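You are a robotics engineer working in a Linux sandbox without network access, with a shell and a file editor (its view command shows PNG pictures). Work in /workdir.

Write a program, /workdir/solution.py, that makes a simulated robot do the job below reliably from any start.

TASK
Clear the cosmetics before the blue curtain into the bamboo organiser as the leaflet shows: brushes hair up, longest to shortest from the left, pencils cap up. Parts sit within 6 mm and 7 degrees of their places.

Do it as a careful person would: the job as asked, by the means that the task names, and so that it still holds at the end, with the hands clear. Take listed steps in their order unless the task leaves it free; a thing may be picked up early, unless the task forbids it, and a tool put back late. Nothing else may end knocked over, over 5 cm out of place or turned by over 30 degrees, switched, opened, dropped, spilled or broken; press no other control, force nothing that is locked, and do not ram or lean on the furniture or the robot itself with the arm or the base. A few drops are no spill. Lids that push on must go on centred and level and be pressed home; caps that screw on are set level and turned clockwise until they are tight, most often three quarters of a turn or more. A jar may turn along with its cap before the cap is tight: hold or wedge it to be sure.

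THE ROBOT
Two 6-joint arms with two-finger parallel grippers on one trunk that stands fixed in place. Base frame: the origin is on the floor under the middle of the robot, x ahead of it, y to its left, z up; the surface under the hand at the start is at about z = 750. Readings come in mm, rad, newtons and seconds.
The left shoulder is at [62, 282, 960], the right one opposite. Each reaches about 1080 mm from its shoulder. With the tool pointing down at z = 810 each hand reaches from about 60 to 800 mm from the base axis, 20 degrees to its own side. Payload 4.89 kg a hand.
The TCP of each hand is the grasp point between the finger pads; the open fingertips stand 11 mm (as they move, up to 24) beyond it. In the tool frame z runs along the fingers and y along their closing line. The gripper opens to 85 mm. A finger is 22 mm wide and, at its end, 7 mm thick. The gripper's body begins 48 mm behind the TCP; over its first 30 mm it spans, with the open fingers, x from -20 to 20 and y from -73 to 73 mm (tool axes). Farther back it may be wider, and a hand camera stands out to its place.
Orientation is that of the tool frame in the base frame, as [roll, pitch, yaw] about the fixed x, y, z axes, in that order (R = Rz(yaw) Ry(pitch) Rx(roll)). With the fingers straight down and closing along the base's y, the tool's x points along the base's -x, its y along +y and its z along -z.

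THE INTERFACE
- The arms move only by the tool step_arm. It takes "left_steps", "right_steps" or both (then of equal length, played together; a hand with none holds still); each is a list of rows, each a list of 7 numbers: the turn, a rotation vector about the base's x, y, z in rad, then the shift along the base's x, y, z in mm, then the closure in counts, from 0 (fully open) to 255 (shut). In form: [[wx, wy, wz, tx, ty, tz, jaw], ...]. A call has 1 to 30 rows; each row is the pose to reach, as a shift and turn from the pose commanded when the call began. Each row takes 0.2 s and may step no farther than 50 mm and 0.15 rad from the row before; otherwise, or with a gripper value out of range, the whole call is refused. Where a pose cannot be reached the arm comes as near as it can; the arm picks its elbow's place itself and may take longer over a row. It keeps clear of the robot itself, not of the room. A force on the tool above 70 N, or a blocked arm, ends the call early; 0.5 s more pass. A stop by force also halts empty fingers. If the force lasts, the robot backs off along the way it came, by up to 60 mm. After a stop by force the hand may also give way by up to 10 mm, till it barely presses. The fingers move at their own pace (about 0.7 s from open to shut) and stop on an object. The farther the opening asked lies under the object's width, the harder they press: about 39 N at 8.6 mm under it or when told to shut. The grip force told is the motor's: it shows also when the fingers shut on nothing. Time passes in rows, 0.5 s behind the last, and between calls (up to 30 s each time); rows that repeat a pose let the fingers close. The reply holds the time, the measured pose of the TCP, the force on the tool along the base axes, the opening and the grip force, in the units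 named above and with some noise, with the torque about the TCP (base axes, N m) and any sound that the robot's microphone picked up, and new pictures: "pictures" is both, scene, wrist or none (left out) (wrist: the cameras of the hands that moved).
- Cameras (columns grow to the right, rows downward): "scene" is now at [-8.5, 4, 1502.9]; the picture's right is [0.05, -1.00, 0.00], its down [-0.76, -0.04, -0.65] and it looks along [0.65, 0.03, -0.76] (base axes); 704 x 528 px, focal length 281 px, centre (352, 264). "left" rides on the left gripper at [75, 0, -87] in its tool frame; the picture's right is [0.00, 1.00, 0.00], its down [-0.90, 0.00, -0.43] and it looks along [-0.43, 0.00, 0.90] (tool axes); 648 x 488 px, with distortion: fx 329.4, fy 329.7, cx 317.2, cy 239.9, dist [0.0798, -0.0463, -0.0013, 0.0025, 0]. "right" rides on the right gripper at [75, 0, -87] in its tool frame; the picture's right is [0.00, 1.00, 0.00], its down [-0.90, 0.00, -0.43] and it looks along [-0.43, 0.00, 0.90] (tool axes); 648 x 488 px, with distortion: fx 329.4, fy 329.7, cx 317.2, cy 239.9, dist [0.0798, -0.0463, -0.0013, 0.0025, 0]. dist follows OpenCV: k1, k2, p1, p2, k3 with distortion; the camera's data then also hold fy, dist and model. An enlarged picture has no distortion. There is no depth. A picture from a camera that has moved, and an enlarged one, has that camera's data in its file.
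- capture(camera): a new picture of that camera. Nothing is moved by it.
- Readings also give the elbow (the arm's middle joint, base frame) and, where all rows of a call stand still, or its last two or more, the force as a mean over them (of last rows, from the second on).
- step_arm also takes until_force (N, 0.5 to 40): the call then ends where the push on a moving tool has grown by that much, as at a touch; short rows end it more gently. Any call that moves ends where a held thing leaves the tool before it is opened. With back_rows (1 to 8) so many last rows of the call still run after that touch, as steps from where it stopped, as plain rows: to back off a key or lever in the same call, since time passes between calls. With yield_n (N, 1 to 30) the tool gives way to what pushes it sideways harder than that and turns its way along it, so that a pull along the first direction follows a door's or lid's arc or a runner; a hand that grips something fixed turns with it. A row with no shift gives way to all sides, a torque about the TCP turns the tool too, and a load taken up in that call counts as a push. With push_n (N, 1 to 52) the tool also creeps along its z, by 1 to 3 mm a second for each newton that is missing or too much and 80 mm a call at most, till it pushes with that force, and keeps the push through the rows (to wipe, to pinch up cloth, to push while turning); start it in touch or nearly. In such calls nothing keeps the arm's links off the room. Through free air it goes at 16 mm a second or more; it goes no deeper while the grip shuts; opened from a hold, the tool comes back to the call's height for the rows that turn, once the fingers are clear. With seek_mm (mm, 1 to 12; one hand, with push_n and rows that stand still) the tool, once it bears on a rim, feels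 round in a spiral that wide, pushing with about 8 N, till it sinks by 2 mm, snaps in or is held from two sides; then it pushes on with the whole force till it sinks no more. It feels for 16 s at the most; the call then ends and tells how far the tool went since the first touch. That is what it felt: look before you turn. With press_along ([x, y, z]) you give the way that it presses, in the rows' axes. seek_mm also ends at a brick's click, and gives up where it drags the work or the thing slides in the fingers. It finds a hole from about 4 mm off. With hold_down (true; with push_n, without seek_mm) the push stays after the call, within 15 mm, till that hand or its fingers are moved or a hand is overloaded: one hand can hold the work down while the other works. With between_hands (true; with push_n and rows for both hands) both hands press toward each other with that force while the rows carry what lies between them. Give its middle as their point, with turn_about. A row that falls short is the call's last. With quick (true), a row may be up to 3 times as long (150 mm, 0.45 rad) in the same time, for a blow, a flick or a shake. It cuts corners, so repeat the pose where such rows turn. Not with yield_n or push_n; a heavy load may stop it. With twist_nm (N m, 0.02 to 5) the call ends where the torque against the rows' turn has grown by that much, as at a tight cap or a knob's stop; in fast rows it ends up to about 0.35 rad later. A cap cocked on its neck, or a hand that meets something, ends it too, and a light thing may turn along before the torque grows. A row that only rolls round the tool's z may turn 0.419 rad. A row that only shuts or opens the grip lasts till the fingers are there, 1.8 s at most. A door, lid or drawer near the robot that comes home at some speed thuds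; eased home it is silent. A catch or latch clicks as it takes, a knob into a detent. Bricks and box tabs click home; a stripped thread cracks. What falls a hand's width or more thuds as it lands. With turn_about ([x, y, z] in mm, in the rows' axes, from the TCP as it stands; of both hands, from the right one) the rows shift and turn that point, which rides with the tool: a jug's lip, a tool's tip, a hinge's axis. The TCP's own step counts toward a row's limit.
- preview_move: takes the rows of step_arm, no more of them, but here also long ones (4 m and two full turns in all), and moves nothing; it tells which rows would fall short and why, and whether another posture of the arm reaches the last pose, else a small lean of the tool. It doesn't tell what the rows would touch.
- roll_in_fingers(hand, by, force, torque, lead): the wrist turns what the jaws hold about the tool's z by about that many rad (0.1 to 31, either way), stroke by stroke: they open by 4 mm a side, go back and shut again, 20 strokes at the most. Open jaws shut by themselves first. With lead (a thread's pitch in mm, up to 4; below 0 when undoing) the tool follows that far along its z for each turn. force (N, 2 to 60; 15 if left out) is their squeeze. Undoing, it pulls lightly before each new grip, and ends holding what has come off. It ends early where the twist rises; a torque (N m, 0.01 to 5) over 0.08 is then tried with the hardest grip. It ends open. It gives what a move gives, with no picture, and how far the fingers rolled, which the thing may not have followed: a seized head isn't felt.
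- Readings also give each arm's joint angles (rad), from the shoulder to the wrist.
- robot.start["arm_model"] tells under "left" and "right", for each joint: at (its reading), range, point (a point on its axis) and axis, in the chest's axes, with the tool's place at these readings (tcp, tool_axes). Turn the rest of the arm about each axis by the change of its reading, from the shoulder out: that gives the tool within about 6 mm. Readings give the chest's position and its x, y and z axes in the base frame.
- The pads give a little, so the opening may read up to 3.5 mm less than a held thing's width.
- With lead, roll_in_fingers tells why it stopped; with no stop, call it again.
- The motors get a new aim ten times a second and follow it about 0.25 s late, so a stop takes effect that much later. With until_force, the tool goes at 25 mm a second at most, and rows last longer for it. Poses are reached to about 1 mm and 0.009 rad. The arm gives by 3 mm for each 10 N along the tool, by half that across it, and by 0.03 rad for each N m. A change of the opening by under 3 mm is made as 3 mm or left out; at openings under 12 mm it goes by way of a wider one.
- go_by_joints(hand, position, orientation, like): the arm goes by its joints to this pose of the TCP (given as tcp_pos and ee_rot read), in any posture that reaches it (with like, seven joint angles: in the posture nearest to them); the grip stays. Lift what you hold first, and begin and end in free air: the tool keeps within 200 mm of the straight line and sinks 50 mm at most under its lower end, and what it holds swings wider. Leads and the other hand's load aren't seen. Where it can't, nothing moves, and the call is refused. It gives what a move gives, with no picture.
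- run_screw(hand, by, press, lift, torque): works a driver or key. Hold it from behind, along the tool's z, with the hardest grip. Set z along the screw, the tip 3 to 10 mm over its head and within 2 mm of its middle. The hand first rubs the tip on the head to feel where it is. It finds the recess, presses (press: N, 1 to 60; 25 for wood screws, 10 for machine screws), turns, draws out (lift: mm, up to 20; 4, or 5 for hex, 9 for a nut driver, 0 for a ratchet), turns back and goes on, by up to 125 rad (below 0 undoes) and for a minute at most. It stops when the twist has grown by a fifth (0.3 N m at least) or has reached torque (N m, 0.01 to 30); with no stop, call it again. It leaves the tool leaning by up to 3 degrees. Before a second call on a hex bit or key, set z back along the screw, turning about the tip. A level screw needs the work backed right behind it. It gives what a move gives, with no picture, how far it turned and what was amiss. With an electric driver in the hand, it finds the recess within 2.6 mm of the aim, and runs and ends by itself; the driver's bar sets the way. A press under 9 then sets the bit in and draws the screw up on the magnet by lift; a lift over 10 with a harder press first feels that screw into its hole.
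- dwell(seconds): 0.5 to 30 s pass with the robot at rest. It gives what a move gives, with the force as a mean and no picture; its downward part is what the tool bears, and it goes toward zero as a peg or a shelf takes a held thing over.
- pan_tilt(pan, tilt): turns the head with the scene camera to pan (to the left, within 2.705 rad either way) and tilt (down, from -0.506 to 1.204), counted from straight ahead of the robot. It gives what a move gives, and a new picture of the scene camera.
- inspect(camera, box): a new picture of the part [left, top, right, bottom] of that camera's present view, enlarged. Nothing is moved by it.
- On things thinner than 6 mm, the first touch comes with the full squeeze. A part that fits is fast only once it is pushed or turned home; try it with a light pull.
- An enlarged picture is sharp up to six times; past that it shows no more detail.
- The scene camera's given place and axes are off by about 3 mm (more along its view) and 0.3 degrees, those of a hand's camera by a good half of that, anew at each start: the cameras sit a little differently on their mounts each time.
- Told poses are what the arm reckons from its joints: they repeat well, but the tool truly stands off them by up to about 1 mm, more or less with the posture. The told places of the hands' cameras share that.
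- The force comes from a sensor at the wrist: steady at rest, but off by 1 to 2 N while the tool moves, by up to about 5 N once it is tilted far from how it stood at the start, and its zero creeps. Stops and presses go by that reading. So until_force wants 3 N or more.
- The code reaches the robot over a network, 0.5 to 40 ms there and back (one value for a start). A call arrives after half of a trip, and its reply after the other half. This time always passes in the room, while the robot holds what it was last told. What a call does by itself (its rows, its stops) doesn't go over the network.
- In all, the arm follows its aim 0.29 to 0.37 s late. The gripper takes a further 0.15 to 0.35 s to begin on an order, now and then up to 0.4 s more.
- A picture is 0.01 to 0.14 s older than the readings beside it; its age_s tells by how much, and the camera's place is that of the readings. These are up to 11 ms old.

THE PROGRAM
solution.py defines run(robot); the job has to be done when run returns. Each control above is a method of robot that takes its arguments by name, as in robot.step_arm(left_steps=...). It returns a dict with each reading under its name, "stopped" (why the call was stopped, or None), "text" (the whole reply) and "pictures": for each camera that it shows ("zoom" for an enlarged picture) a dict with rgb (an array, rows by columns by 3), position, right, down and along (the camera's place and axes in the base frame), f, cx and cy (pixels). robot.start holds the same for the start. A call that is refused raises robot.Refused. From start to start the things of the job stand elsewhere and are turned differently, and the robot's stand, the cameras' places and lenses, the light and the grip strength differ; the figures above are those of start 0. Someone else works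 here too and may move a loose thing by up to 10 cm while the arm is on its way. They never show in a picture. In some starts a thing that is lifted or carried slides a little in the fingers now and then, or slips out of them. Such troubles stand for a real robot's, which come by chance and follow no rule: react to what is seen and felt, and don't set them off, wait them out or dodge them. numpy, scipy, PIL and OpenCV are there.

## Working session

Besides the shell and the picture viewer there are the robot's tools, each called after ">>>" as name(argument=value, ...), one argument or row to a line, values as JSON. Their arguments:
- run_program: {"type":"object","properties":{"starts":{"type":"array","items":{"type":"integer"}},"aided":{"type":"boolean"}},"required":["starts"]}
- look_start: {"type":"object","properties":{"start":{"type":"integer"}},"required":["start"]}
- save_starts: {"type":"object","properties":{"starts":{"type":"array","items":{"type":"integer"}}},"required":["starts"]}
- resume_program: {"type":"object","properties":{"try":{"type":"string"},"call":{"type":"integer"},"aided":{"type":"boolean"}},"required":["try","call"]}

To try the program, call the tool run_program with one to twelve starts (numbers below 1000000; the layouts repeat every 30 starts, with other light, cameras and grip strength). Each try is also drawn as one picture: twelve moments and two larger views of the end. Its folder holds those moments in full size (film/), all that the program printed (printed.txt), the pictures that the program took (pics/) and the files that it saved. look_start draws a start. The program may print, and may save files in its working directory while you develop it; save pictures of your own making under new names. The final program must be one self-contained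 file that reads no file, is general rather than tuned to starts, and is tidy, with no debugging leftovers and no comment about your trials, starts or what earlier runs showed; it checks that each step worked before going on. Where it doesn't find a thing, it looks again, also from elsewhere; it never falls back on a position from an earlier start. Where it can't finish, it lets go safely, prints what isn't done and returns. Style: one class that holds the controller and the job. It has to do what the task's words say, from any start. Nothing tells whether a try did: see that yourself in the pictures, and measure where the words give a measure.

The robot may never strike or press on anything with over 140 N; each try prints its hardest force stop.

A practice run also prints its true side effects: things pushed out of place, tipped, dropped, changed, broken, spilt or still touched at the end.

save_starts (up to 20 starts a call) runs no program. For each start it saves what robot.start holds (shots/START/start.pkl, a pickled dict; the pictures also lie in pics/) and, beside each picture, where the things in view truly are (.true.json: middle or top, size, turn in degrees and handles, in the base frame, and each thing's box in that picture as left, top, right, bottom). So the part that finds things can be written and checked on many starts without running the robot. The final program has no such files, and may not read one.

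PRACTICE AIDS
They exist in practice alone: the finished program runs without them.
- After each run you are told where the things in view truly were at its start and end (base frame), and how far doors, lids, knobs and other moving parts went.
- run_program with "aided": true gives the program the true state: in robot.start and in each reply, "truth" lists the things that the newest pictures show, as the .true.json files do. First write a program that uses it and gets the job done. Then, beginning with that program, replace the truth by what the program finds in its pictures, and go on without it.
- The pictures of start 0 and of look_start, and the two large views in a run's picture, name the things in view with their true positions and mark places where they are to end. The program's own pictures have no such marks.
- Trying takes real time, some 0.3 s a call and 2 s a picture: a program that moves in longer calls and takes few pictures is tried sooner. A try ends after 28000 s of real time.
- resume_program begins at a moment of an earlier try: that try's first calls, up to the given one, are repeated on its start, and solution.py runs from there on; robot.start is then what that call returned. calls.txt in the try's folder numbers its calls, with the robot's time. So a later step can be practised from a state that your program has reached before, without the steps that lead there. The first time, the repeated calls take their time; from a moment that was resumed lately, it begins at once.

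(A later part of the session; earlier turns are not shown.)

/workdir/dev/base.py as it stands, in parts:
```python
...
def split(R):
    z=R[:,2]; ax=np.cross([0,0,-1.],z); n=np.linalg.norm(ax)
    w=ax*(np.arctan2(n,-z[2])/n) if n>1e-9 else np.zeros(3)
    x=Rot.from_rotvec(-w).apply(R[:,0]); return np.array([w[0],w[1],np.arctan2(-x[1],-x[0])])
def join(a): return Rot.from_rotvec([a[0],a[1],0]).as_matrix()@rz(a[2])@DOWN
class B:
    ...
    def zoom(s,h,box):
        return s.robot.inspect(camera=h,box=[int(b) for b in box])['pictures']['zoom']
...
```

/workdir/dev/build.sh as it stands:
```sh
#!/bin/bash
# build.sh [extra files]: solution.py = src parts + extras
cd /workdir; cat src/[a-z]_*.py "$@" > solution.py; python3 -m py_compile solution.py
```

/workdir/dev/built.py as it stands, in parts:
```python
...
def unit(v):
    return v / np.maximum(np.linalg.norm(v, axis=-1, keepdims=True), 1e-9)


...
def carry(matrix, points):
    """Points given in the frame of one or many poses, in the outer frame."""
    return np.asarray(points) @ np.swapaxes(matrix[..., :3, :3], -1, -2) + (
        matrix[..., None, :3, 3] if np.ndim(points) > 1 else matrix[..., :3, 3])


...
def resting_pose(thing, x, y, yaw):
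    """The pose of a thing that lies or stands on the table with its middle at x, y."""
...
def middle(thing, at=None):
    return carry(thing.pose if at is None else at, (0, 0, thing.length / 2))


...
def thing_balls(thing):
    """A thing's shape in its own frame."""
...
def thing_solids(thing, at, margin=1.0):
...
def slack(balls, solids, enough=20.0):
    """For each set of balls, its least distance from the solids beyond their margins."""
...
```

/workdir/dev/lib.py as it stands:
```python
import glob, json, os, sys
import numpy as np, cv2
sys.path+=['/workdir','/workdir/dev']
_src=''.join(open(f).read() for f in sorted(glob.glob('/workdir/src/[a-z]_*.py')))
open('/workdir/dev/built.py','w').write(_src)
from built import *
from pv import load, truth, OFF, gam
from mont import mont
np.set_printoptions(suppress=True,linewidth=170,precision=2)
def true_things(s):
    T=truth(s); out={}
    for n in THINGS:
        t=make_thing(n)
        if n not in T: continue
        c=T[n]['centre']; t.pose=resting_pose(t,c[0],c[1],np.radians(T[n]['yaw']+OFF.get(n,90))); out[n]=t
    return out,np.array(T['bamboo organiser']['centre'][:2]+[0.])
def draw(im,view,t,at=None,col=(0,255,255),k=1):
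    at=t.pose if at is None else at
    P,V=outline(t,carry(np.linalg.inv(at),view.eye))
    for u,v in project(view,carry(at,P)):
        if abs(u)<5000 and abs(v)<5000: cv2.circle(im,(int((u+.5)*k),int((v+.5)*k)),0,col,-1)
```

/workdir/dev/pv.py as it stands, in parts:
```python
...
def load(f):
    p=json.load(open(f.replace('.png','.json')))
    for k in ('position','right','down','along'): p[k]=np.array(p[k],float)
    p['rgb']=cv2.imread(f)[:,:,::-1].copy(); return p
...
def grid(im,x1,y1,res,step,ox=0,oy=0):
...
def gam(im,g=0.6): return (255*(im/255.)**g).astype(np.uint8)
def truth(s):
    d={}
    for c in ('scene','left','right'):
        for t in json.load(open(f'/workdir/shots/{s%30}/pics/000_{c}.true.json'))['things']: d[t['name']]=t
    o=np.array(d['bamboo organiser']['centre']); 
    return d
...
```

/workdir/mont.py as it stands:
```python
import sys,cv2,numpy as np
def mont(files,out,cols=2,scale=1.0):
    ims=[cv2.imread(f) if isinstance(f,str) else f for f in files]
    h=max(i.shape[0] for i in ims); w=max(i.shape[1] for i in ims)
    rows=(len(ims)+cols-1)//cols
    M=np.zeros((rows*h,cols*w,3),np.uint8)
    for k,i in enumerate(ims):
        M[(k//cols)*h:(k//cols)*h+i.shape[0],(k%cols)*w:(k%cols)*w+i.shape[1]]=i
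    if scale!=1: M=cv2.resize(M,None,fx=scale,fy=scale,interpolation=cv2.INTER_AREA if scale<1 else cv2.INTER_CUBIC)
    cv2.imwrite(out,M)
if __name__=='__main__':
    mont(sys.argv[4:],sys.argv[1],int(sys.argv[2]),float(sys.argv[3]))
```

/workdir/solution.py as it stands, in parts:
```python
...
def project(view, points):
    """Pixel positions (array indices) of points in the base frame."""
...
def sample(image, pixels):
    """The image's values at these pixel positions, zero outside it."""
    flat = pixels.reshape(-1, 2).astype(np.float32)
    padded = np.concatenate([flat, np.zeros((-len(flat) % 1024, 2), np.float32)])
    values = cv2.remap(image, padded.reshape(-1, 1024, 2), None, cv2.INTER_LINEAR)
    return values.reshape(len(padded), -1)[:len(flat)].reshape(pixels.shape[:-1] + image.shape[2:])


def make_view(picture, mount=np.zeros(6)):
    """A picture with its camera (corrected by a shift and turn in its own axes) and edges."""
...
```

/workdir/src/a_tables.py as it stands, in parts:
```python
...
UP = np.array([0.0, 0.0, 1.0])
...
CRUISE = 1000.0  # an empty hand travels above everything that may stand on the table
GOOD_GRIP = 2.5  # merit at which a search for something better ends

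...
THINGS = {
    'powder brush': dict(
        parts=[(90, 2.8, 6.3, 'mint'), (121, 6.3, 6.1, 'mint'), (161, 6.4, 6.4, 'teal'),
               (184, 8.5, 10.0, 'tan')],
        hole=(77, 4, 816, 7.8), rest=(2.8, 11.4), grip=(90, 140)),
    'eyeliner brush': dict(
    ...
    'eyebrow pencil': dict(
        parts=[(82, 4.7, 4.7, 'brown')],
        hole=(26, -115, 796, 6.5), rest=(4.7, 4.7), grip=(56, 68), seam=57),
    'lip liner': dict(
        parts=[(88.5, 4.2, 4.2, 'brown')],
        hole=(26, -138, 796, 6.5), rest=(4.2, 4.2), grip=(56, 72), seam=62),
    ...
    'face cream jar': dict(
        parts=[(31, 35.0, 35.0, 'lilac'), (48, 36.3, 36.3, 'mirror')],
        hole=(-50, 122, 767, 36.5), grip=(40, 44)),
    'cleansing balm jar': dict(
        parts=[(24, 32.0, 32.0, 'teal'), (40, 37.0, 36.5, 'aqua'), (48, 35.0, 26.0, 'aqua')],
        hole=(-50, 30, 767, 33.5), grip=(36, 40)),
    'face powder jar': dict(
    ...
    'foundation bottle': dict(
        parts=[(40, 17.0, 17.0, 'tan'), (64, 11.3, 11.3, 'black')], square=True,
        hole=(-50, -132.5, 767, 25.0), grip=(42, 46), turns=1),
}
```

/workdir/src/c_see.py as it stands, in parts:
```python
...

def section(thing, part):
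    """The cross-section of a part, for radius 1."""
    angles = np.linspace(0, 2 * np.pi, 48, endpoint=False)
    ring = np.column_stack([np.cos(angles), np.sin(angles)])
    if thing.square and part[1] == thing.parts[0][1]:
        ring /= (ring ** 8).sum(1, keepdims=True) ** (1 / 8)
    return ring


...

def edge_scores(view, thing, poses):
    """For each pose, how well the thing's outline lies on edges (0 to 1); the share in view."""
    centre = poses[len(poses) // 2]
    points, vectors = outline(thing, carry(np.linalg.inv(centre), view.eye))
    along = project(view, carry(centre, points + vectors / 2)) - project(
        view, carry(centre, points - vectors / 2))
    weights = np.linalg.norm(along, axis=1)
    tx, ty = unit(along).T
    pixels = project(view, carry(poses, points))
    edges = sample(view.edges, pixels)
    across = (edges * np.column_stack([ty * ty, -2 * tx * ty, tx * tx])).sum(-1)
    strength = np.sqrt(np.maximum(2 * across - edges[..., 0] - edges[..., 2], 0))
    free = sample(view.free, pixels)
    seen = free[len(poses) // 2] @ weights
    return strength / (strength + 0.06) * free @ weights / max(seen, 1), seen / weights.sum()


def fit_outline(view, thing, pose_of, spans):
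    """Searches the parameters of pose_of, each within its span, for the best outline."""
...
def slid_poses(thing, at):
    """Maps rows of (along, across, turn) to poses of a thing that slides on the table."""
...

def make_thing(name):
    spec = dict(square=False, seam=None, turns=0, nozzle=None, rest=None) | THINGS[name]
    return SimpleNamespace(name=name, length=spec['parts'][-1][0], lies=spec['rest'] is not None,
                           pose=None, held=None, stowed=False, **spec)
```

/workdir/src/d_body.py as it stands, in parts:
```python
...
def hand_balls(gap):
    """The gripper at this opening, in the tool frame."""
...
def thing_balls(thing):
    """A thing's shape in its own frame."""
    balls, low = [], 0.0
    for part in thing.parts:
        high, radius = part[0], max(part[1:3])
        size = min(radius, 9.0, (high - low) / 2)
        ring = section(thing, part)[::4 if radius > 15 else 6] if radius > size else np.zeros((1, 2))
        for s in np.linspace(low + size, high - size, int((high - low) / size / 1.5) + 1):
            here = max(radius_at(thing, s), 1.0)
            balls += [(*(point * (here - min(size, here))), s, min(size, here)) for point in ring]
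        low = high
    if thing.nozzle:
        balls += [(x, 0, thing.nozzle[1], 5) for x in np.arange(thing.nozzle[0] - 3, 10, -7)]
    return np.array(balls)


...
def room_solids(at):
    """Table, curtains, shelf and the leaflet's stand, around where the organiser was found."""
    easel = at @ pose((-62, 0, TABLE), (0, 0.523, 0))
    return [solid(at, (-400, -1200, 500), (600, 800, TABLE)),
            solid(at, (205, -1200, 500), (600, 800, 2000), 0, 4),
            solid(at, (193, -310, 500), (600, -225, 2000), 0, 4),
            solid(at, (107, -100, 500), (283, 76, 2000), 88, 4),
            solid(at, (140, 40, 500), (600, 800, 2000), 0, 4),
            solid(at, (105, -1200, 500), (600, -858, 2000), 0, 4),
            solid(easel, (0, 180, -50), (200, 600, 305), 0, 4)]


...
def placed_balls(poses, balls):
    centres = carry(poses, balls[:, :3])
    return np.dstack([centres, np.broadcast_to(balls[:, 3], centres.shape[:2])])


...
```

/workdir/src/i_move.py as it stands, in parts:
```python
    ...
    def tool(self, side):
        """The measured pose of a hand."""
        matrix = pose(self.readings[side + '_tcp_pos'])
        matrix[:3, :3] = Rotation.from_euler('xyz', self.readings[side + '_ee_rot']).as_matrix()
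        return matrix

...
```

>>> run_program(
  starts=[0],
  aided=true,
)

```text
start 0: the program ran to its end; ended at 175 s after 78 calls; force stops 0; side effects: none; picture: runs/013_start0/film.png
truly, at the start (base frame, mm): bamboo organiser middle [562.0, 365.0, 783.0], turned -90.0 degrees; face cream jar middle [696.0, -70.0, 770.0], turned -70.0 degrees; cleansing balm jar middle [698.0, -144.0, 767.0], turned -90.0 degrees; face powder jar middle [676.0, -216.0, 769.0], turned -100.0 degrees; foundation bottle middle [692.0, -18.0, 777.0], turned -84.0 degrees; toner bottle middle [516.0, -398.0, 827.0], turned 160.0 degrees; lotion pump bottle middle [722.0, -418.0, 822.0], turned 101.0 degrees; lip balm middle [599.0, 35.0, 757.0], turned -174.0 degrees; eyeliner pen middle [518.0, -132.0, 754.0], turned -31.0 degrees; eyebrow pencil middle [634.0, 165.0, 755.0], turned 65.0 degrees; lip liner middle [527.0, -12.0, 754.0], turned 178.0 degrees; powder brush middle [601.0, -117.0, 757.0], turned 91.0 degrees; eyeliner brush middle [604.0, 83.0, 753.0], turned -37.0 degrees; eyebrow brush middle [649.0, 19.0, 756.0], turned -85.0 degrees; blush brush middle [665.0, -321.0, 757.0], turned 165.0 degrees; lip brush middle [595.0, -267.0, 753.0], turned 153.0 degrees
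truly, at the end (base frame, mm): bamboo organiser middle [562.0, 365.0, 783.0], turned -90.0 degrees; face cream jar middle [697.0, -72.0, 770.0], turned -69.0 degrees; cleansing balm jar middle [698.0, -145.0, 767.0], turned -89.0 degrees; face powder jar middle [676.0, -216.0, 769.0], turned -100.0 degrees; foundation bottle middle [692.0, -17.0, 777.0], turned -84.0 degrees; toner bottle middle [516.0, -397.0, 827.0], turned 161.0 degrees; lotion pump bottle middle [722.0, -418.0, 822.0], turned 101.0 degrees; lip balm middle [599.0, 35.0, 757.0], turned -174.0 degrees; eyeliner pen middle [518.0, -132.0, 754.0], turned -31.0 degrees; eyebrow pencil middle [634.0, 165.0, 755.0], turned 65.0 degrees; lip liner middle [527.0, -12.0, 754.0], turned 178.0 degrees; powder brush middle [601.0, -117.0, 757.0], turned 91.0 degrees; eyeliner brush middle [604.0, 83.0, 753.0], turned -37.0 degrees; eyebrow brush middle [649.0, 19.0, 756.0], turned -85.0 degrees; blush brush middle [665.0, -321.0, 757.0], turned 165.0 degrees; lip brush middle [595.0, -267.0, 753.0], turned 153.0 degrees
-270 850 False [ 297.  -270.1  850.2] [0.0, -0.2, -0.4]
-340 850 False [ 296.9 -340.1  850. ] [0.1, -0.5, -0.4]
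-405 850 False [ 297.3 -404.4  849.9] [-0.2, -0.2, -0.1]
-470 850 False [ 296.7 -470.1  850.5] [0.4, -0.3, -0.7]
-540 850 False [ 297.4 -539.6  850.5] [-0.2, 0.1, -0.4]
no way -610 850
-610 1000 False [ 296.9 -609.9 1000.5] [0.2, -0.2, 0.0]
-700 1000 False [ 296.9 -699.7  999.7] [-0.1, 0.0, -0.2]
no way -800 1000
-400 1100 False [ 296.7 -400.1 1100.5] [-0.2, -0.1, -0.2]
toner bottle True [ 511.1 -396.2  849.    -0.3    1.     0. ] 8.0 64.6
False 45.1 38.3 [0.6, 0.1, -0.2]
  F [0.7, 0.2, -2.7] 45.1
   [([516.0, -398.0, 841.0], 1, 161.0)] [516.0, -398.0, 827.0]
  down 0.814573712649576
no grip lotion pump bottle
face cream jar True [696.  -70.  790.   -0.9   0.3   0. ] 6.74758068956824 85.0
False 72.4 38.5 [0.1, 0.0, 2.9]
  F [0.2, 0.4, -2.4] 72.4
   [([696.0, -70.0, 785.0], 0, -70.0)] [696.0, -70.0, 770.0]
  down 8.399999999999977
cleansing balm jar True [ 698.  -144.   786.     0.9    0.2   -0. ] 4.896289152638412 85.0
False 73.7 38.9 [0.0, 0.0, 2.4]
  F [0.2, 0.6, -2.1] 73.7
   [([697.0, -145.0, 781.0], 0, -90.0)] [698.0, -144.0, 767.0]
  down 0.6000000000000227
face powder jar True [ 676.  -216.   787.     0.7    0.    -0. ] 8.0 76.0
False 61.6 39.1 [-0.8, -0.1, 2.4]
  F [0.1, 0.0, -1.8] 61.6
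   [([675.0, -216.0, 784.0], 0, -100.0)] [676.0, -216.0, 769.0]
  down 0.2999999999999545
foundation bottle True [692.  -18.  792.   -1.5   0.5  -0. ] 3.156281895118582 48.0
False 34.0 38.4 [0.3, 0.0, 0.4]
  F [-0.3, 0.0, -1.3] 34.0
   [([692.0, -18.0, 792.0], 1, -83.0)] [692.0, -18.0, 777.0]
  down 0.7000000000000455
```

```bash
cd /workdir
ls runs/013_start0/pics | grep png | tr '\n' ' '; cat > dev/t11.py <<'E'
from lib import *
from pv import ortho
p=load(glob.glob('runs/013_start0/pics/*zoom.png')[0]); v=make_view(p); print(v.eye)
a=np.linspace(0,2*np.pi,72,endpoint=False); r=np.arange(30,44,.1)
P=np.stack([698+np.outer(np.cos(a),r),-144+np.outer(np.sin(a),r),np.full((72,len(r)),784.)],-1)
L=sample(v.log,project(v,P)); g=np.linalg.norm(np.gradient(L,axis=1),axis=2); rr=r[g.argmax(1)]; print(rr)
A=np.column_stack([np.ones(72)]+[f(k*a) for k in (1,2,3,4) for f in (np.cos,np.sin)])
c=least_squares(lambda c:A@c-rr,np.r_[37,np.zeros(8)],loss='soft_l1',f_scale=.2).x; print(c, np.median(abs(A@c-rr)))
ims=[p['rgb'][:,:,::-1]]+[load(f)['rgb'][:,:,::-1] for f in sorted(glob.glob('runs/013_start0/pics/*right.png'))[1:]]
mont([ims[k] for k in (0,1,2,3,4,5,6,9,10)],'pics/a.png',3,.7)
E
python3 dev/t11.py
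```

```text
000_left.png 000_right.png 000_scene.png 038_zoom.png 041_right.png 047_right.png 053_right.png 059_right.png 066_right.png 072_right.png 078_right.png 084_right.png 090_right.png 095_right.png [ 608.2  -33.8 1078.2]
[30. 30. 30. 30. 30. 30. 30. 30. 30. 30. 30. 30. 30. 30. 30. 30. 30. 30. 30. 30. 30. 30. 30. 30. 30. 30. 30. 30. 30. 30. 30. 30. 30. 30. 30. 30. 30. 30. 30. 30. 30. 30.
 30. 30. 30. 30. 30. 30. 30. 30. 30. 30. 30. 30. 30. 30. 30. 30. 30. 30. 30. 30. 30. 30. 30. 30. 30. 30. 30. 30. 30. 30.]
[30.  0.  0.  0. -0.  0.  0. -0.  0.] 3.552713678800501e-15
```

View /workdir/pics/a.png

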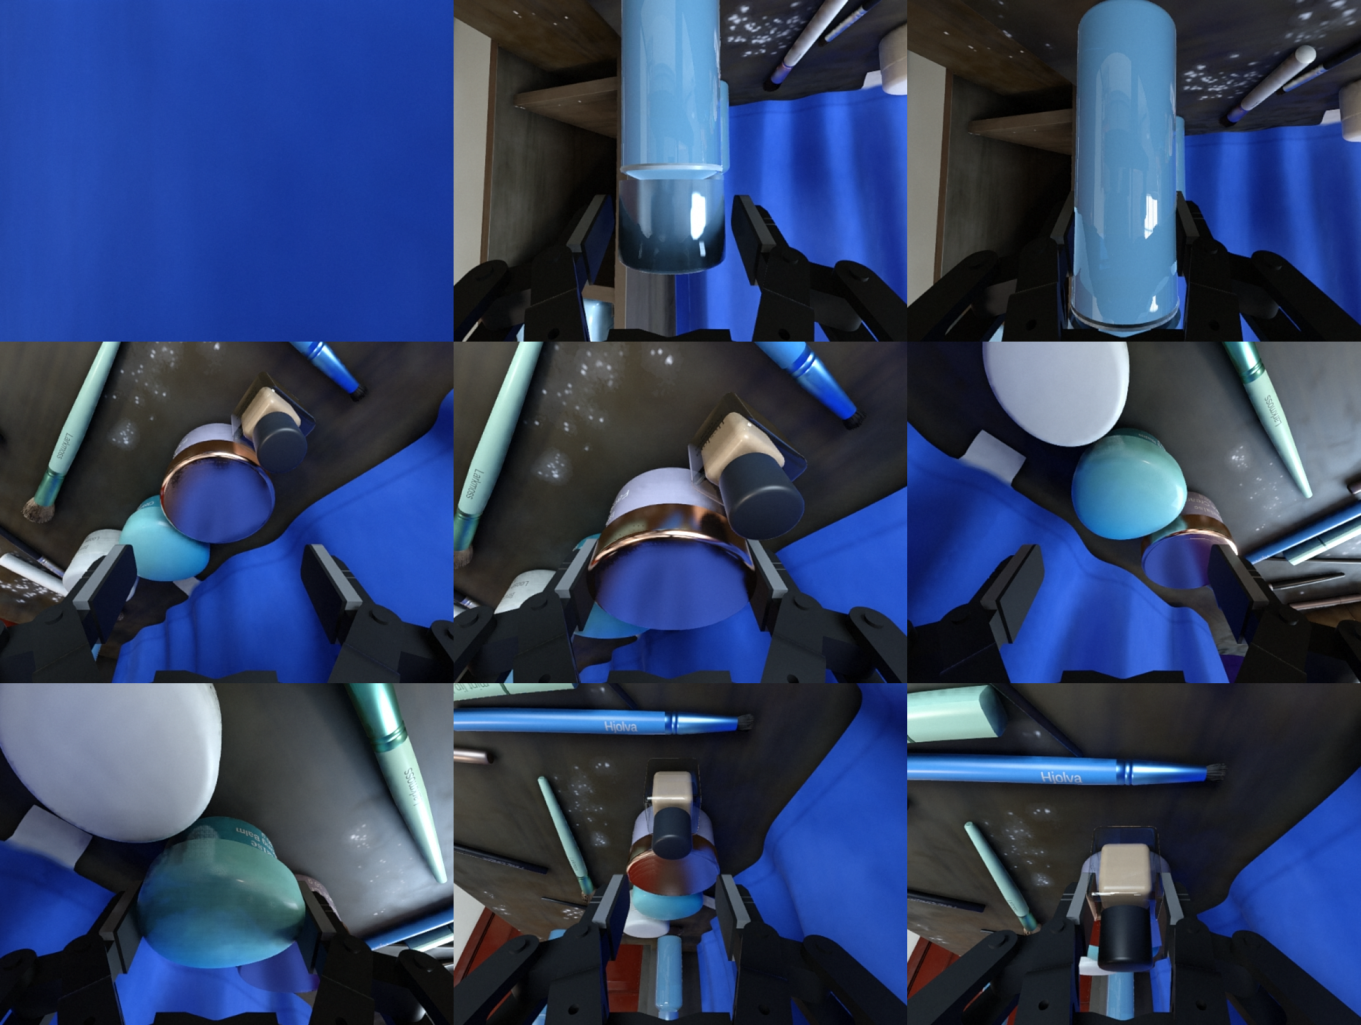

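```bash
cd /workdir; cat > dev/t11.py <<'E'
from lib import *
import pickle
out=pickle.load(open('dev/lab.pkl','rb'))
F=[(sorted(glob.glob('runs/012_start0/pics/*_right.png'))[2],0),('runs/013_start0/pics/066_right.png',0)]+[(out[s,7][0],s) for s in (0,1,3,5,7)]
for f,s in F:
    p=load(f); v=make_view(p); t=truth(s)['cleansing balm jar']; c=t['centre']; y0=np.radians(t['yaw']+90)
    a=np.linspace(0,2*np.pi,72,endpoint=False); r=np.arange(30,44,.1)
    P=np.stack([c[0]+np.outer(np.cos(a+y0),r),c[1]+np.outer(np.sin(a+y0),r),np.full((72,len(r)),783.)],-1)
    L=sample(v.log,project(v,P)); g=-np.gradient(L[...,1],axis=1); rr=r[g.argmax(1)]
    A=np.column_stack([np.ones(72)]+[f(k*a) for k in (1,2,3,4) for f in (np.cos,np.sin)])
    cc=least_squares(lambda c:A@c-rr,np.r_[37,np.zeros(8)],loss='cauchy',f_scale=.3).x; print(s,(v.eye-c).round(),cc, np.median(abs(A@cc-rr)).round(2))
E
python3 dev/t11.py
```

```text
0 [-59.   1. 233.] [39.42  0.04 -1.32  0.68 -0.3   0.82  1.22  0.12 -0.03] 0.11
0 [-61. -72. 146.] [41.44  1.47  1.45 -0.49  1.2   1.07  0.09  0.21 -0.21] 0.2
0 [-152.   30.  310.] [40.76 -0.05 -2.55  2.7  -1.02  0.13  1.09  0.44  0.1 ] 0.14
1 [  73. -143.  310.] [32.17  3.48  1.86  1.64  2.42  0.21  1.68 -0.21  0.64] 0.13
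3 [-162.   32.  310.] [40.64  1.24  0.12  2.76 -1.21 -0.45  1.26  0.12 -0.07] 0.21
5 [-151.   29.  310.] [40.14  3.04  1.19  1.55 -1.51 -0.6   0.73 -0.16 -0.03] 0.28
7 [-167.   41.  311.] [39.85  1.61  2.06  1.7  -0.82  0.65  1.13 -0.53 -0.03] 0.2
```

```bash
cd /workdir; python3 - <<'E'
s=open('src/a_tables.py').read()
s=s.replace("""parts=[(24, 32.0, 32.0, 'teal'), (40, 37.0, 36.5, 'aqua'), (48, 35.0, 26.0, 'aqua')],
""","""parts=[(24, 32.0, 32.0, 'teal'), (35, 37.7, 37.4, 'aqua'), (43, 37.4, 33.0, 'aqua'),
               (49, 33.0, 16.0, 'aqua')], lobes=0.037,
""")
s=s.replace("""parts=[(40, 17.0, 17.0, 'tan'), (64, 11.3, 11.3, 'black')], square=True,
""","""parts=[(40, 17.0, 17.0, None), (64, 11.3, 11.3, None)], square=True,
        looks=[(6, 16.5, 16.5, None), (36, 13.0, 13.0, 'tan'), (40, 9.0, 9.0, None),
               (64, 11.3, 11.3, 'dim')],
""")
s=s.replace("(82, 4.7, 4.7, 'brown')","(82, 4.7, 4.7, 'plum')").replace("(88.5, 4.2, 4.2, 'brown')","(88.5, 4.2, 4.2, 'metal')")
s=s.replace("(48, 36.3, 36.3, 'mirror')","(48, 36.3, 36.3, None)")
s+='''
# Colours as ranges of (brightness, red, blue, purple), in log units against the bare table.
ANY = (-9, 9)
TINTS = {
    'black': ((-9, -0.65), ANY, ANY, ANY),
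    'dim': ((-9, 0.0), ANY, ANY, ANY),
    'metal': ((0.45, 9), (-0.25, 9), (-0.12, 9), (-0.05, 9)),
    'plum': ((-0.4, 0.6), (-0.1, 9), (-0.05, 9), (0.13, 9)),
    'white': ((0.85, 9), (-0.12, 0.06), (-0.1, 0.1), ANY),
    'lilac': ((0.5, 9), (-0.1, 0.06), (0.06, 0.25), ANY),
    'tan': ((-0.1, 9), (0.04, 9), (-9, -0.12), ANY),
    'mint': ((0.75, 9), (-0.32, -0.17), (-0.16, 0.01), ANY),
    'teal': ((0.0, 0.9), (-9, -0.38), (-0.2, 0.18), ANY),
    'aqua': ((0.65, 9), (-0.8, -0.36), (-0.1, 0.22), ANY),
    'sky': ((0.55, 9), (-0.52, -0.26), (0.12, 0.3), ANY),
    'blue': ((0.0, 9), (-9, -0.6), (0.28, 9), ANY),
}
'''
open('src/a_tables.py','w').write(s)
s=open('src/c_see.py').read()
a=s.index('def section'); b=s.index('def edge_scores')
s=s[:a]+'''def hide(view, points):
    """Marks the part of the picture that something with these corners covers."""
    if ((points - view.eye) @ view.axes[:, 2] > 5).any():
        pixels = np.clip(project(view, points), -4000, 4000).astype(np.int32)
        hull = cv2.convexHull(pixels)
        cv2.fillConvexPoly(view.free, hull, 0)
        cv2.polylines(view.free, [hull], True, 0, 3)


def hide_hand(view, tool, gap):
    balls = placed_balls(tool[None], hand_balls(gap))[0]
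    depths = (balls[:, :3] - view.eye) @ view.axes[:, 2]
    for pixel, depth, radius in zip(project(view, balls[:, :3]), depths, balls[:, 3]):
        if depth > 45:
            cv2.circle(view.free, (int(pixel[0]), int(pixel[1])), int(view.fx * radius / depth) + 2, 0, -1)


def section(thing, radius):
    """The outline of a thing's cross-section where it has this radius."""
    angles = np.linspace(0, 2 * np.pi, 48, endpoint=False)
    ring = np.column_stack([np.cos(angles), np.sin(angles)])
    if thing.square and radius > 0.7 * thing.parts[0][1]:
        ring /= (ring ** 8).sum(1, keepdims=True) ** (1 / 8)
    if radius != thing.parts[0][1]:
        ring *= 1 + thing.lobes * np.cos(3 * angles)[:, None]
    return radius * ring


def mesh(thing):
    """A thing's visible surface as rings of points, and which of the rings show as lines."""
    knots, tints, low = [(0.0, 0.0)], [], 0.0
    for high, r_low, r_high, tint in thing.looks:
        for knot in (low, r_low), (high, r_high):
            if knot != knots[-1]:
                knots.append(knot)
                tints.append(tint)
        low = high
    knots.append((low, 0.0))
    tints.append(tints[-1])
    ways = unit(np.diff(knots, axis=0))
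    lines = ((ways[1:] * ways[:-1]).sum(1) < 0.6) | (np.array(tints[1:]) != np.array(tints[:-1]))
    return np.array([np.column_stack([section(thing, r), np.full(48, s)]) for s, r in knots]), lines


def outline(thing, eye):
    """The edges that a thing shows to an eye in its own frame: middles and vectors."""
    rings, lines = thing.mesh
    onward = np.roll(rings, -1, 1)
    normals = np.cross(onward[:-1] - rings[1:], onward[1:] - rings[:-1])
    faces = (normals * (eye - rings[1:])).sum(-1) > 0
    across = (faces[1:] != faces[:-1]) | (faces[1:] & lines[:, None])
    pieces = [np.stack([rings[1:-1], onward[1:-1]], 2)[across][::2 if thing.lies else 1]]
    for k, j in zip(*np.nonzero(faces != np.roll(faces, 1, 1))):
        count = int(np.linalg.norm(rings[k + 1, j] - rings[k, j]) / 4) + 2
        line = np.linspace(rings[k, j], rings[k + 1, j], count)
        pieces.append(np.stack([line[:-1], line[1:]], 1))
    pieces = np.concatenate(pieces)
    points = pieces.mean(1)
    seen = np.ones(len(points), bool)
    for ring in rings[1:-1]:
        share = (ring[0, 2] - points[:, 2]) / (eye[2] - points[:, 2] + 1e-6)
        crossing = points[:, :2] + share[:, None] * (eye[:2] - points[:, :2])
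        inner = np.linalg.norm(ring[:, :2], axis=1).min()
        seen &= (share < 1e-3) | (share > 1) | (np.linalg.norm(crossing, axis=1) > inner - 0.3)
    return points[seen], (pieces[:, 1] - pieces[:, 0])[seen]


'''+s[b:]
a=s.index('def make_thing')
s=s[:a]+'''def make_thing(name):
    spec = dict(square=False, lobes=0.0, seam=None, turns=0, nozzle=None, rest=None,
                looks=THINGS[name]['parts']) | THINGS[name]
    thing = SimpleNamespace(name=name, length=spec['parts'][-1][0], lies=spec['rest'] is not None,
                            pose=None, held=None, stowed=False, **spec)
    thing.mesh = mesh(thing)
    return thing


def tint_maps(view, table_points):
    """For each tint, how well each pixel matches it (0 to 1)."""
    red, green, blue = cv2.split(view.log)
    features = np.dstack([(red + green + blue) / 3, red - green, blue - green,
                          red - green + 0.4 * (blue - green)])
    pixels = project(view, table_points)
    bare = sample(features, pixels)[sample(view.free, pixels) > 0.99]
    features -= np.median(bare, 0) if len(bare) > 30 else (4.2, 0, 0.04, 0.02)
    maps = {}
    for tint, ranges in TINTS.items():
        low, high = np.array(ranges, np.float32).T
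        beyond = np.maximum(low - features, features - high).clip(0)
        softness = np.array([0.65 if tint == 'black' else 0.35, 0.09, 0.09, 0.1], np.float32)
        maps[tint] = (1 - beyond / softness).clip(0).prod(2)
    return maps


def probes(thing):
    """Points on and beside a thing, its x toward the eye, each with a tint and a weight."""
    found, low = [], 0.0

    def slice_at(s, r, tint, weight):
        if thing.lies:
            found.append(((0, 0, s), tint, weight))
        else:
            found.extend(((r * np.cos(a), r * np.sin(a), s), tint, weight / 3) for a in (-1, 0, 1))
        beside = 1.3 * r + 3 if thing.lies else r + 5 + 4 * thing.square
        found.extend(((0, y, s), tint, -weight / (2 if thing.lies else 4)) for y in (beside, -beside))

    for high, r_low, r_high, tint in thing.looks:
        count = max(2, round((high - low) / 8))
        for share in (np.arange(count) + 0.5) / count if tint else ():
            weight = 1.5 if tint in ('metal', 'white', 'tan') else 1.0
            slice_at(low + share * (high - low), r_low + share * (r_high - r_low), tint, weight)
        low = high
    first, last = thing.looks[0], thing.looks[-1]
    if thing.lies:
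        for beyond in (5, 10):
            slice_at(-beyond, first[1], first[3], -1.0)
            slice_at(low + beyond, last[2], last[3], -1.0 if last[3] else 0)
    else:
        for a in (-0.7, 0, 0.7):
            way = np.array([np.cos(a), np.sin(a), 0])
            found += [(way * (first[1] + 6), first[3], -0.5), (low * UP - way * (last[2] + 7), last[3], -0.4),
                      (low * UP - way * last[2] * 0.7, last[3], 0.7)]
    found = [probe for probe in found if probe[1]]
    total = sum(weight for point, tint, weight in found if weight > 0 and abs(point[1]) < 1 + 99 * (not thing.lies))
    return [(np.array(point, float), tint, weight / total) for point, tint, weight in found]


def search_table(view, maps, thing, grid):
    """The places on a grid of table points (2 mm apart) that look most like the thing."""
    best = np.full(grid.shape[:2], -1, np.float32)
    yaws = np.zeros(grid.shape[:2])
    marks = probes(thing)
    if thing.lies:
        pixels = project(view, grid + UP * np.mean(thing.rest))
        free = sample(view.free, pixels)
        plans = {tint: np.pad(sample(cv2.GaussianBlur(maps[tint], (0, 0), 0.7), pixels) * free, 60)
                 for tint in {mark[1] for mark in marks}}
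        for yaw in np.arange(0, np.pi if thing.seam else 2 * np.pi, 4.5 / thing.length):
            score = np.zeros(best.shape, np.float32)
            at = resting_pose(thing, 0, 0, yaw)
            for point, tint, weight in marks:
                i, j = np.rint(carry(at, point)[:2] / 2).astype(int) + 60
                cv2.scaleAdd(plans[tint][i:i + best.shape[0], j:j + best.shape[1]], weight, score, score)
            yaws[score > best] = yaw
            best = np.maximum(best, score)
    else:
        toward = unit((view.eye - grid) * (1, 1, 0))
        best[:] = 0
        for (x, y, z), tint, weight in marks:
            pixels = project(view, grid + x * toward + y * np.cross(UP, toward) + z * UP)
            best += weight * sample(maps[tint] * view.free, pixels)
    peaks = []
    for _ in range(4):
        i, j = np.unravel_index(best.argmax(), best.shape)
        peaks.append((float(best[i, j]), resting_pose(thing, *grid[i, j, :2], yaws[i, j])))
        best[max(i - 9, 0):i + 10, max(j - 9, 0):j + 10] = -1
    return peaks
'''
open('src/c_see.py','w').write(s)
s=open('src/d_body.py').read()
s=s.replace("ring = section(thing, part)[::4 if radius > 15 else 6] if radius > size else np.zeros((1, 2))","ring = section(thing, radius)[::4 if radius > 15 else 6] / radius if radius > size else np.zeros((1, 2))")
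s=s.replace("(205, -1200, 500), (600, 800, 2000), 0, 4","(215, -1200, 500), (600, 800, 2000)").replace("(193, -310, 500), (600, -225, 2000), 0, 4","(197, -305, 500), (600, -235, 2000)").replace("(283, 76, 2000), 88, 4","(283, 76, 2000), 88")
open('src/d_body.py','w').write(s)
E
cat > dev/p3.py <<'E'
from lib import *
import time
def mosaic(s):
    fs=sorted(glob.glob(f'runs/009_start{s}/pics/*zoom.png')); a,b=load(fs[0]),load(fs[1])
    dx,dy=a['cx']-b['cx'],a['cy']-b['cy']
    im=cv2.warpAffine(b['rgb'],np.float32([[1,0,dx],[0,1,dy]]),(704+int(dx),528),borderMode=cv2.BORDER_REPLICATE); im[:,:704]=a['rgb']
    k=.55; p=dict(a); p['rgb']=cv2.resize(im,None,fx=k,fy=k,interpolation=cv2.INTER_AREA)
    for q in ('f','cx','cy'): p[q]*=k
    return p
def one(s):
    T,o=true_things(s); v=make_view(mosaic(s)); t0=time.time()
    X,Y=np.meshgrid(np.arange(-128,212,2),np.arange(-850,-168,2),indexing='ij'); G=np.stack([X,Y,X*0+750],-1)+o
    maps=tint_maps(v,G[::4,::4].reshape(-1,3)); R={}
    T['short brush']=make_thing('short brush'); T['short brush'].pose=resting_pose(T['short brush'],o[0]+97,o[1]-273,-.37)
    for n in THINGS:
        t=make_thing(n); L=[]
        for sc,at in search_table(v,maps,t,G):
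            at,e,sh=fit_outline(v,t,slid_poses(t,at),(5,4,.05 if t.lies else 1.05 if t.lobes else .8 if t.square else 0))
            L.append((sc,e,np.linalg.norm((middle(t,at)-middle(T[n]))[:2])))
        R[n]=L
    return R,time.time()-t0
if __name__=='__main__':
    from multiprocessing import Pool
    starts=[0,1,2,3,5,7,10,13,18,22,27,28]
    res=Pool(2).map(one,starts); print([round(r[1]) for r in res])
    for n in THINGS:
        tr=[];fa=[]
        for R,_ in res:
            good=[l for l in R[n] if l[2]<(16 if n!='short brush' else 35)]; bad=[l for l in R[n] if l not in good]
            tr.append(max(good,key=lambda l:l[0]*l[1]) if good else (0,0,0)); fa.append(max(bad,key=lambda l:l[0]*l[1]))
        f=lambda L:' '.join('%02d/%02d'%(100*l[0],100*l[1]) for l in L)
        print(f'{n[:14]:14s}',f(tr)); print(' '*14,f(fa))
E
export OMP_NUM_THREADS=1 OPENBLAS_NUM_THREADS=1; python3 dev/p3.py
```

```text
[5, 4, 4, 4, 4, 4, 4, 4, 4, 4, 4, 4]
powder brush   91/74 92/74 93/76 93/74 92/72 85/74 92/72 97/76 94/75 85/74 91/74 86/75
               48/63 50/61 57/55 51/63 53/62 60/62 52/64 58/65 55/62 55/64 48/63 60/61
eyeliner brush 64/62 64/68 00/00 64/61 54/60 53/60 57/61 67/68 65/61 55/57 67/68 00/00
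               45/66 51/75 54/74 60/61 61/63 53/72 52/72 58/75 60/72 53/74 56/61 48/75
eyebrow brush  89/80 93/80 91/81 89/80 91/80 89/81 90/80 88/80 88/80 89/81 91/80 91/80
               77/63 86/64 77/58 74/59 81/65 81/64 79/65 68/61 75/63 73/62 66/58 72/62
blush brush    90/67 89/68 86/68 88/68 90/68 90/69 89/69 92/69 90/68 90/68 69/56 87/67
               69/61 60/59 70/57 69/56 68/57 79/64 78/56 62/57 68/56 69/55 62/47 66/57
lip brush      64/58 69/66 74/67 59/61 65/65 54/60 59/62 58/57 71/61 64/61 71/64 00/00
               73/60 65/65 52/71 74/62 68/62 65/59 65/61 62/67 75/60 53/67 69/65 55/60
short brush    68/64 63/66 00/00 64/67 00/00 64/67 00/00 78/68 00/00 69/67 65/60 00/00
               77/62 64/61 74/54 79/64 69/60 69/60 73/62 59/60 76/60 70/57 68/61 65/60
lip balm       98/86 96/84 96/85 97/86 98/86 96/86 97/85 99/84 99/85 99/86 99/85 97/85
               102/61 96/63 96/63 94/62 97/59 99/62 96/64 96/62 98/60 102/61 95/60 102/59
eyeliner pen   00/00 75/62 00/00 00/00 00/00 00/00 00/00 00/00 00/00 00/00 00/00 00/00
               73/72 78/68 77/72 81/72 76/71 77/72 79/72 79/66 80/71 77/71 79/67 78/71
eyebrow pencil 97/79 89/74 94/75 92/74 88/74 93/75 92/74 88/76 79/76 85/75 101/79 88/76
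               66/60 58/66 57/55 62/58 66/54 64/57 67/60 66/63 55/59 59/58 65/57 62/55
lip liner      95/77 78/78 73/77 79/78 76/78 86/79 83/78 91/79 89/82 86/81 91/80 78/76
               79/60 79/64 80/63 79/66 73/65 72/64 71/66 84/64 81/65 82/63 78/65 76/59
toner bottle   91/73 00/00 90/73 45/72 46/78 57/78 53/77 79/73 00/00 88/69 50/77 52/76
               70/41 78/38 79/38 48/60 48/53 55/57 49/53 70/49 76/42 72/50 72/38 53/52
lotion pump bo 58/60 85/53 00/00 46/53 49/50 52/52 48/52 89/56 94/55 91/58 85/58 53/48
               68/39 70/34 66/37 45/46 44/67 54/59 49/59 67/44 55/68 68/37 50/68 48/55
face cream jar 79/78 86/76 91/78 82/75 78/77 58/72 88/73 66/78 51/78 72/79 81/77 89/80
               54/34 53/29 47/22 57/27 49/31 49/28 47/31 47/30 48/32 34/26 44/29 42/24
cleansing balm 71/68 71/60 81/69 72/67 68/68 82/67 75/67 70/69 77/68 74/66 71/68 77/66
               49/20 45/26 46/46 51/43 36/42 47/42 36/49 59/22 59/22 55/29 55/18 49/40
face powder ja 88/65 87/57 88/66 95/64 95/62 95/62 91/65 83/66 90/63 87/65 85/58 87/59
               71/35 63/35 61/37 68/32 67/32 73/28 47/41 65/32 62/35 50/45 75/32 69/31
foundation bot 74/50 75/60 94/52 72/55 73/60 72/60 68/59 69/43 85/55 87/60 00/00 87/53
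               69/19 64/21 55/25 69/18 58/15 64/28 70/19 82/19 73/18 68/21 59/16 63/17
```

```bash
cd /workdir; python3 - <<'E'
s=open('src/a_tables.py').read()
s+='''
# The order of searching: plain things first, so that they can be masked; look-alikes together.
SEARCH_ORDER = (
    ('toner bottle', 'lotion pump bottle'),
    ('face cream jar', 'cleansing balm jar', 'face powder jar', 'foundation bottle'),
    ('powder brush', 'eyebrow brush', 'blush brush', 'lip balm'),
    ('eyeliner brush', 'lip brush', 'short brush', 'eyebrow pencil', 'lip liner'),
    ('eyeliner pen',),
)
'''
open('src/a_tables.py','w').write(s)
s=open('src/c_see.py').read()
a=s.index("    found = [probe for probe in found if probe[1]]"); b=s.index("def search_table")
s=s[:a]+'''    groups = {}
    for point, tint, weight in found:
        if tint:
            groups.setdefault(tint, []).append((np.array(point, float), weight))
    return groups


def blend(scores, groups):
    """One score from those of a thing's tints; a thing must show all of them."""
    sizes = {tint: sum(w for point, w in marks if w > 0) for tint, marks in groups.items()}
    total = sum(np.sqrt(size) for size in sizes.values())
    return np.exp(sum(np.log(np.clip(scores[tint] / size, 0.1, 1)) * float(np.sqrt(size) / total)
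                      for tint, size in sizes.items()))


def search_table(view, maps, thing, grid):
    """The places on a grid of table points (2 mm apart) that look most like the thing."""
    groups = probes(thing)
    rows, columns = grid.shape[:2]
    best, yaws = np.zeros((rows, columns), np.float32), np.zeros((rows, columns))
    if thing.lies:
        pixels = project(view, grid + UP * np.mean(thing.rest))
        plans = {tint: np.pad(sample(cv2.GaussianBlur(maps[tint] * view.free, (0, 0), 1), pixels), 60)
                 for tint in groups}
        for yaw in np.arange(0, np.pi if thing.seam else 2 * np.pi, 4.0 / thing.length):
            at = resting_pose(thing, 0, 0, yaw)
            scores = {tint: np.zeros_like(best) for tint in groups}
            for tint, marks in groups.items():
                for point, weight in marks:
                    i, j = np.rint(carry(at, point)[:2] / 2).astype(int) + 60
                    scores[tint] += weight * plans[tint][i:i + rows, j:j + columns]
            score = blend(scores, groups)
            yaws[score > best] = yaw
            best = np.maximum(best, score)
    else:
        toward = unit((view.eye - grid) * (1, 1, 0))
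        aside = np.cross(UP, toward)
        seen = {tint: maps[tint] * view.free for tint in groups}
        best = blend({tint: sum(w * sample(seen[tint], project(view, grid + x * toward + y * aside + z * UP))
                                for (x, y, z), w in marks) for tint, marks in groups.items()}, groups)
    peaks = []
    for _ in range(4):
        i, j = np.unravel_index(best.argmax(), best.shape)
        at = resting_pose(thing, *grid[i, j, :2], yaws[i, j])
        peaks.append((float(best[i, j]), at))
        local = carry(np.linalg.inv(at), grid)
        best[(np.hypot(local[..., 0] * (not thing.lies), local[..., 1]) < (8 if thing.lies else 25))
             & (np.abs(local[..., 2] - thing.length / 2) < thing.length / 2 + 5)] = 0
    return peaks


def fit_resting(view, thing, at, span):
    """Refines the pose of a thing on the table. Returns it, its score and the share in view."""
    turn = 0.02 + span / thing.length if thing.lies else 1.05 if thing.lobes else 0.8 * thing.square
    return fit_outline(view, thing, slid_poses(thing, at), (span, span, turn))


def overlap(thing, at, other, other_at):
    """Whether two things at these poses would have to pass through each other."""
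    return slack(placed_balls(at[None], thing_balls(thing)), thing_solids(other, other_at, 0))[0] < -4


def identify(view, maps, group, grid):
    """The likeliest poses of these things in a picture, no two on the same spot."""
    choices = []
    for thing in group:
        found = []
        for match, at in search_table(view, maps, thing, grid):
            if match > 0.25:
                at, score, share = fit_resting(view, thing, at, 5)
                found.append((thing, at, np.sqrt(match * min(share + 0.15, 1)) * score))
        choices.append([one for one in found if one[2] > LIKELY] + [None])
    clashes = {(id(a), id(b)) for ones, others in itertools.combinations(choices, 2)
               for a in ones[:-1] for b in others[:-1] if overlap(*a[:2], *b[:2])}
    picks = ([one for one in pick if one] for pick in itertools.product(*choices))
    return max((pick for pick in picks
                if not any((id(a), id(b)) in clashes for a, b in itertools.combinations(pick, 2))),
               key=lambda pick: sum(one[2] - LIKELY for one in pick))
'''
s=s.replace("            weight = 1.5 if tint in ('metal', 'white', 'tan') else 1.0\n","").replace("r_low + share * (r_high - r_low), tint, weight)","r_low + share * (r_high - r_low), tint, 1.0)")
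s=s.replace("sum(w for point, w in marks if w > 0)","sum(w for point, w in marks if w >= 0.6 or 0.3 < w < 0.4)")
open('src/c_see.py','w').write(s)
s=open('src/a_tables.py').read()
s=s.replace("GOOD_GRIP","LIKELY = 0.33  # least quality of a find\nGOOD_GRIP")
open('src/a_tables.py','w').write(s)
E
cat > dev/p3.py <<'E'
from lib import *
import time, built
def mosaic(s,k=1):
    fs=sorted(glob.glob(f'runs/009_start{s}/pics/*zoom.png')); a,b=load(fs[0]),load(fs[1])
    dx,dy=a['cx']-b['cx'],a['cy']-b['cy']
    im=cv2.warpAffine(b['rgb'],np.float32([[1,0,dx],[0,1,dy]]),(704+int(dx),528),borderMode=cv2.BORDER_REPLICATE)
    r=im[:,int(dx)+2:704].mean()/a['rgb'][:,int(dx)+2:].mean(); im[:,:704]=a['rgb']
    p=dict(a); p['rgb']=im; p['r']=r
    return p
def one(s):
    T,o=true_things(s); p=mosaic(s); v=make_view(p); t0=time.time()
    X,Y=np.meshgrid(np.arange(-128,212,2),np.arange(-850,-168,2),indexing='ij'); G=np.stack([X,Y,X*0+750],-1)+o
    maps=tint_maps(v,G[::4,::4].reshape(-1,3)); R={}
    T['short brush']=make_thing('short brush'); T['short brush'].pose=resting_pose(T['short brush'],o[0]+97,o[1]-273,-.37)
    im=gam(p['rgb'],.7)[:,:,::-1].copy()
    for g in SEARCH_ORDER:
        for t,at,q in identify(v,maps,[make_thing(n) for n in g],G):
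            d=np.linalg.norm((middle(t,at)-middle(T[t.name]))[:2]); flip=t.lies and not t.seam and at[:3,2]@T[t.name].pose[:3,2]<.9
            R[t.name]='%2d'%(100*q)+('X' if d>(16 if t.name!='short brush' else 35) else 'F' if flip else ' '); draw(im,v,t,at)
            hide(v,carry(at,t.mesh[0].reshape(-1,3)))
    cv2.imwrite(f'pics/m{s}.png',im)
    return R,time.time()-t0,p['r']
if __name__=='__main__':
    from multiprocessing import Pool
    starts=[0,1,2,3,5,7,10,13,18,22,27,28]
    res=Pool(2).map(one,starts); print([round(r[1]) for r in res],np.array([r[2] for r in res]))
    for n in THINGS: print(f'{n[:14]:14s}',*[R[0].get(n,' - ') for R in res])
E
export OMP_NUM_THREADS=1 OPENBLAS_NUM_THREADS=1; python3 dev/p3.py
```

```text
[6, 6, 6, 6, 6, 6, 6, 6, 6, 6, 6, 6] [0.98 1.   1.   1.   1.02 1.   1.02 1.   1.   1.   1.   0.99]
powder brush   68  70  70  69  68  66  66  74  71  66  66  66 
eyeliner brush 51  55   -  52  47  47  48  59  50  45  54   - 
eyebrow brush  76  77  78  76  77  76  76  59F 75  75  76  76 
blush brush    56  57  54  55  57  54X 51X 59  56  57  34X 56 
lip brush      45  55  57  48  55  34  40  44  50  47  49   - 
short brush    52  53  48  53X 52  54  49  60  50  55  40  40 
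lip balm       84  82  83  84  80  82  81  83  84  85  84  83 
eyeliner pen    -  55  57  49X 35X 43X  -  56  34X 36X 35X 50X
eyebrow pencil 76  67  69  70  68  71  68  68  66  64  77  66 
lip liner      73  72  67  70  68  74  70  73  77  74  75  67 
toner bottle   67   -  67  36  44  52  51  63   -  61  37  45 
lotion pump bo  -  45   -   -   -   -   -  49  48  52  50   - 
face cream jar 68  71  75  66  67  55  68  66  52  65  68  73 
cleansing balm 55  40  59  55  54  56  54  55  56  53  52  54 
face powder ja 56  54  57  46  56  53  58  56  56  55  48  50 
foundation bot  -  44  44  44  44  45  43   -  41  47   -  42 
```

```bash
cd /workdir; python3 mont.py pics/a.png 1 1 pics/m3.png pics/m10.png pics/m13.png
```

```text
(no output)
```

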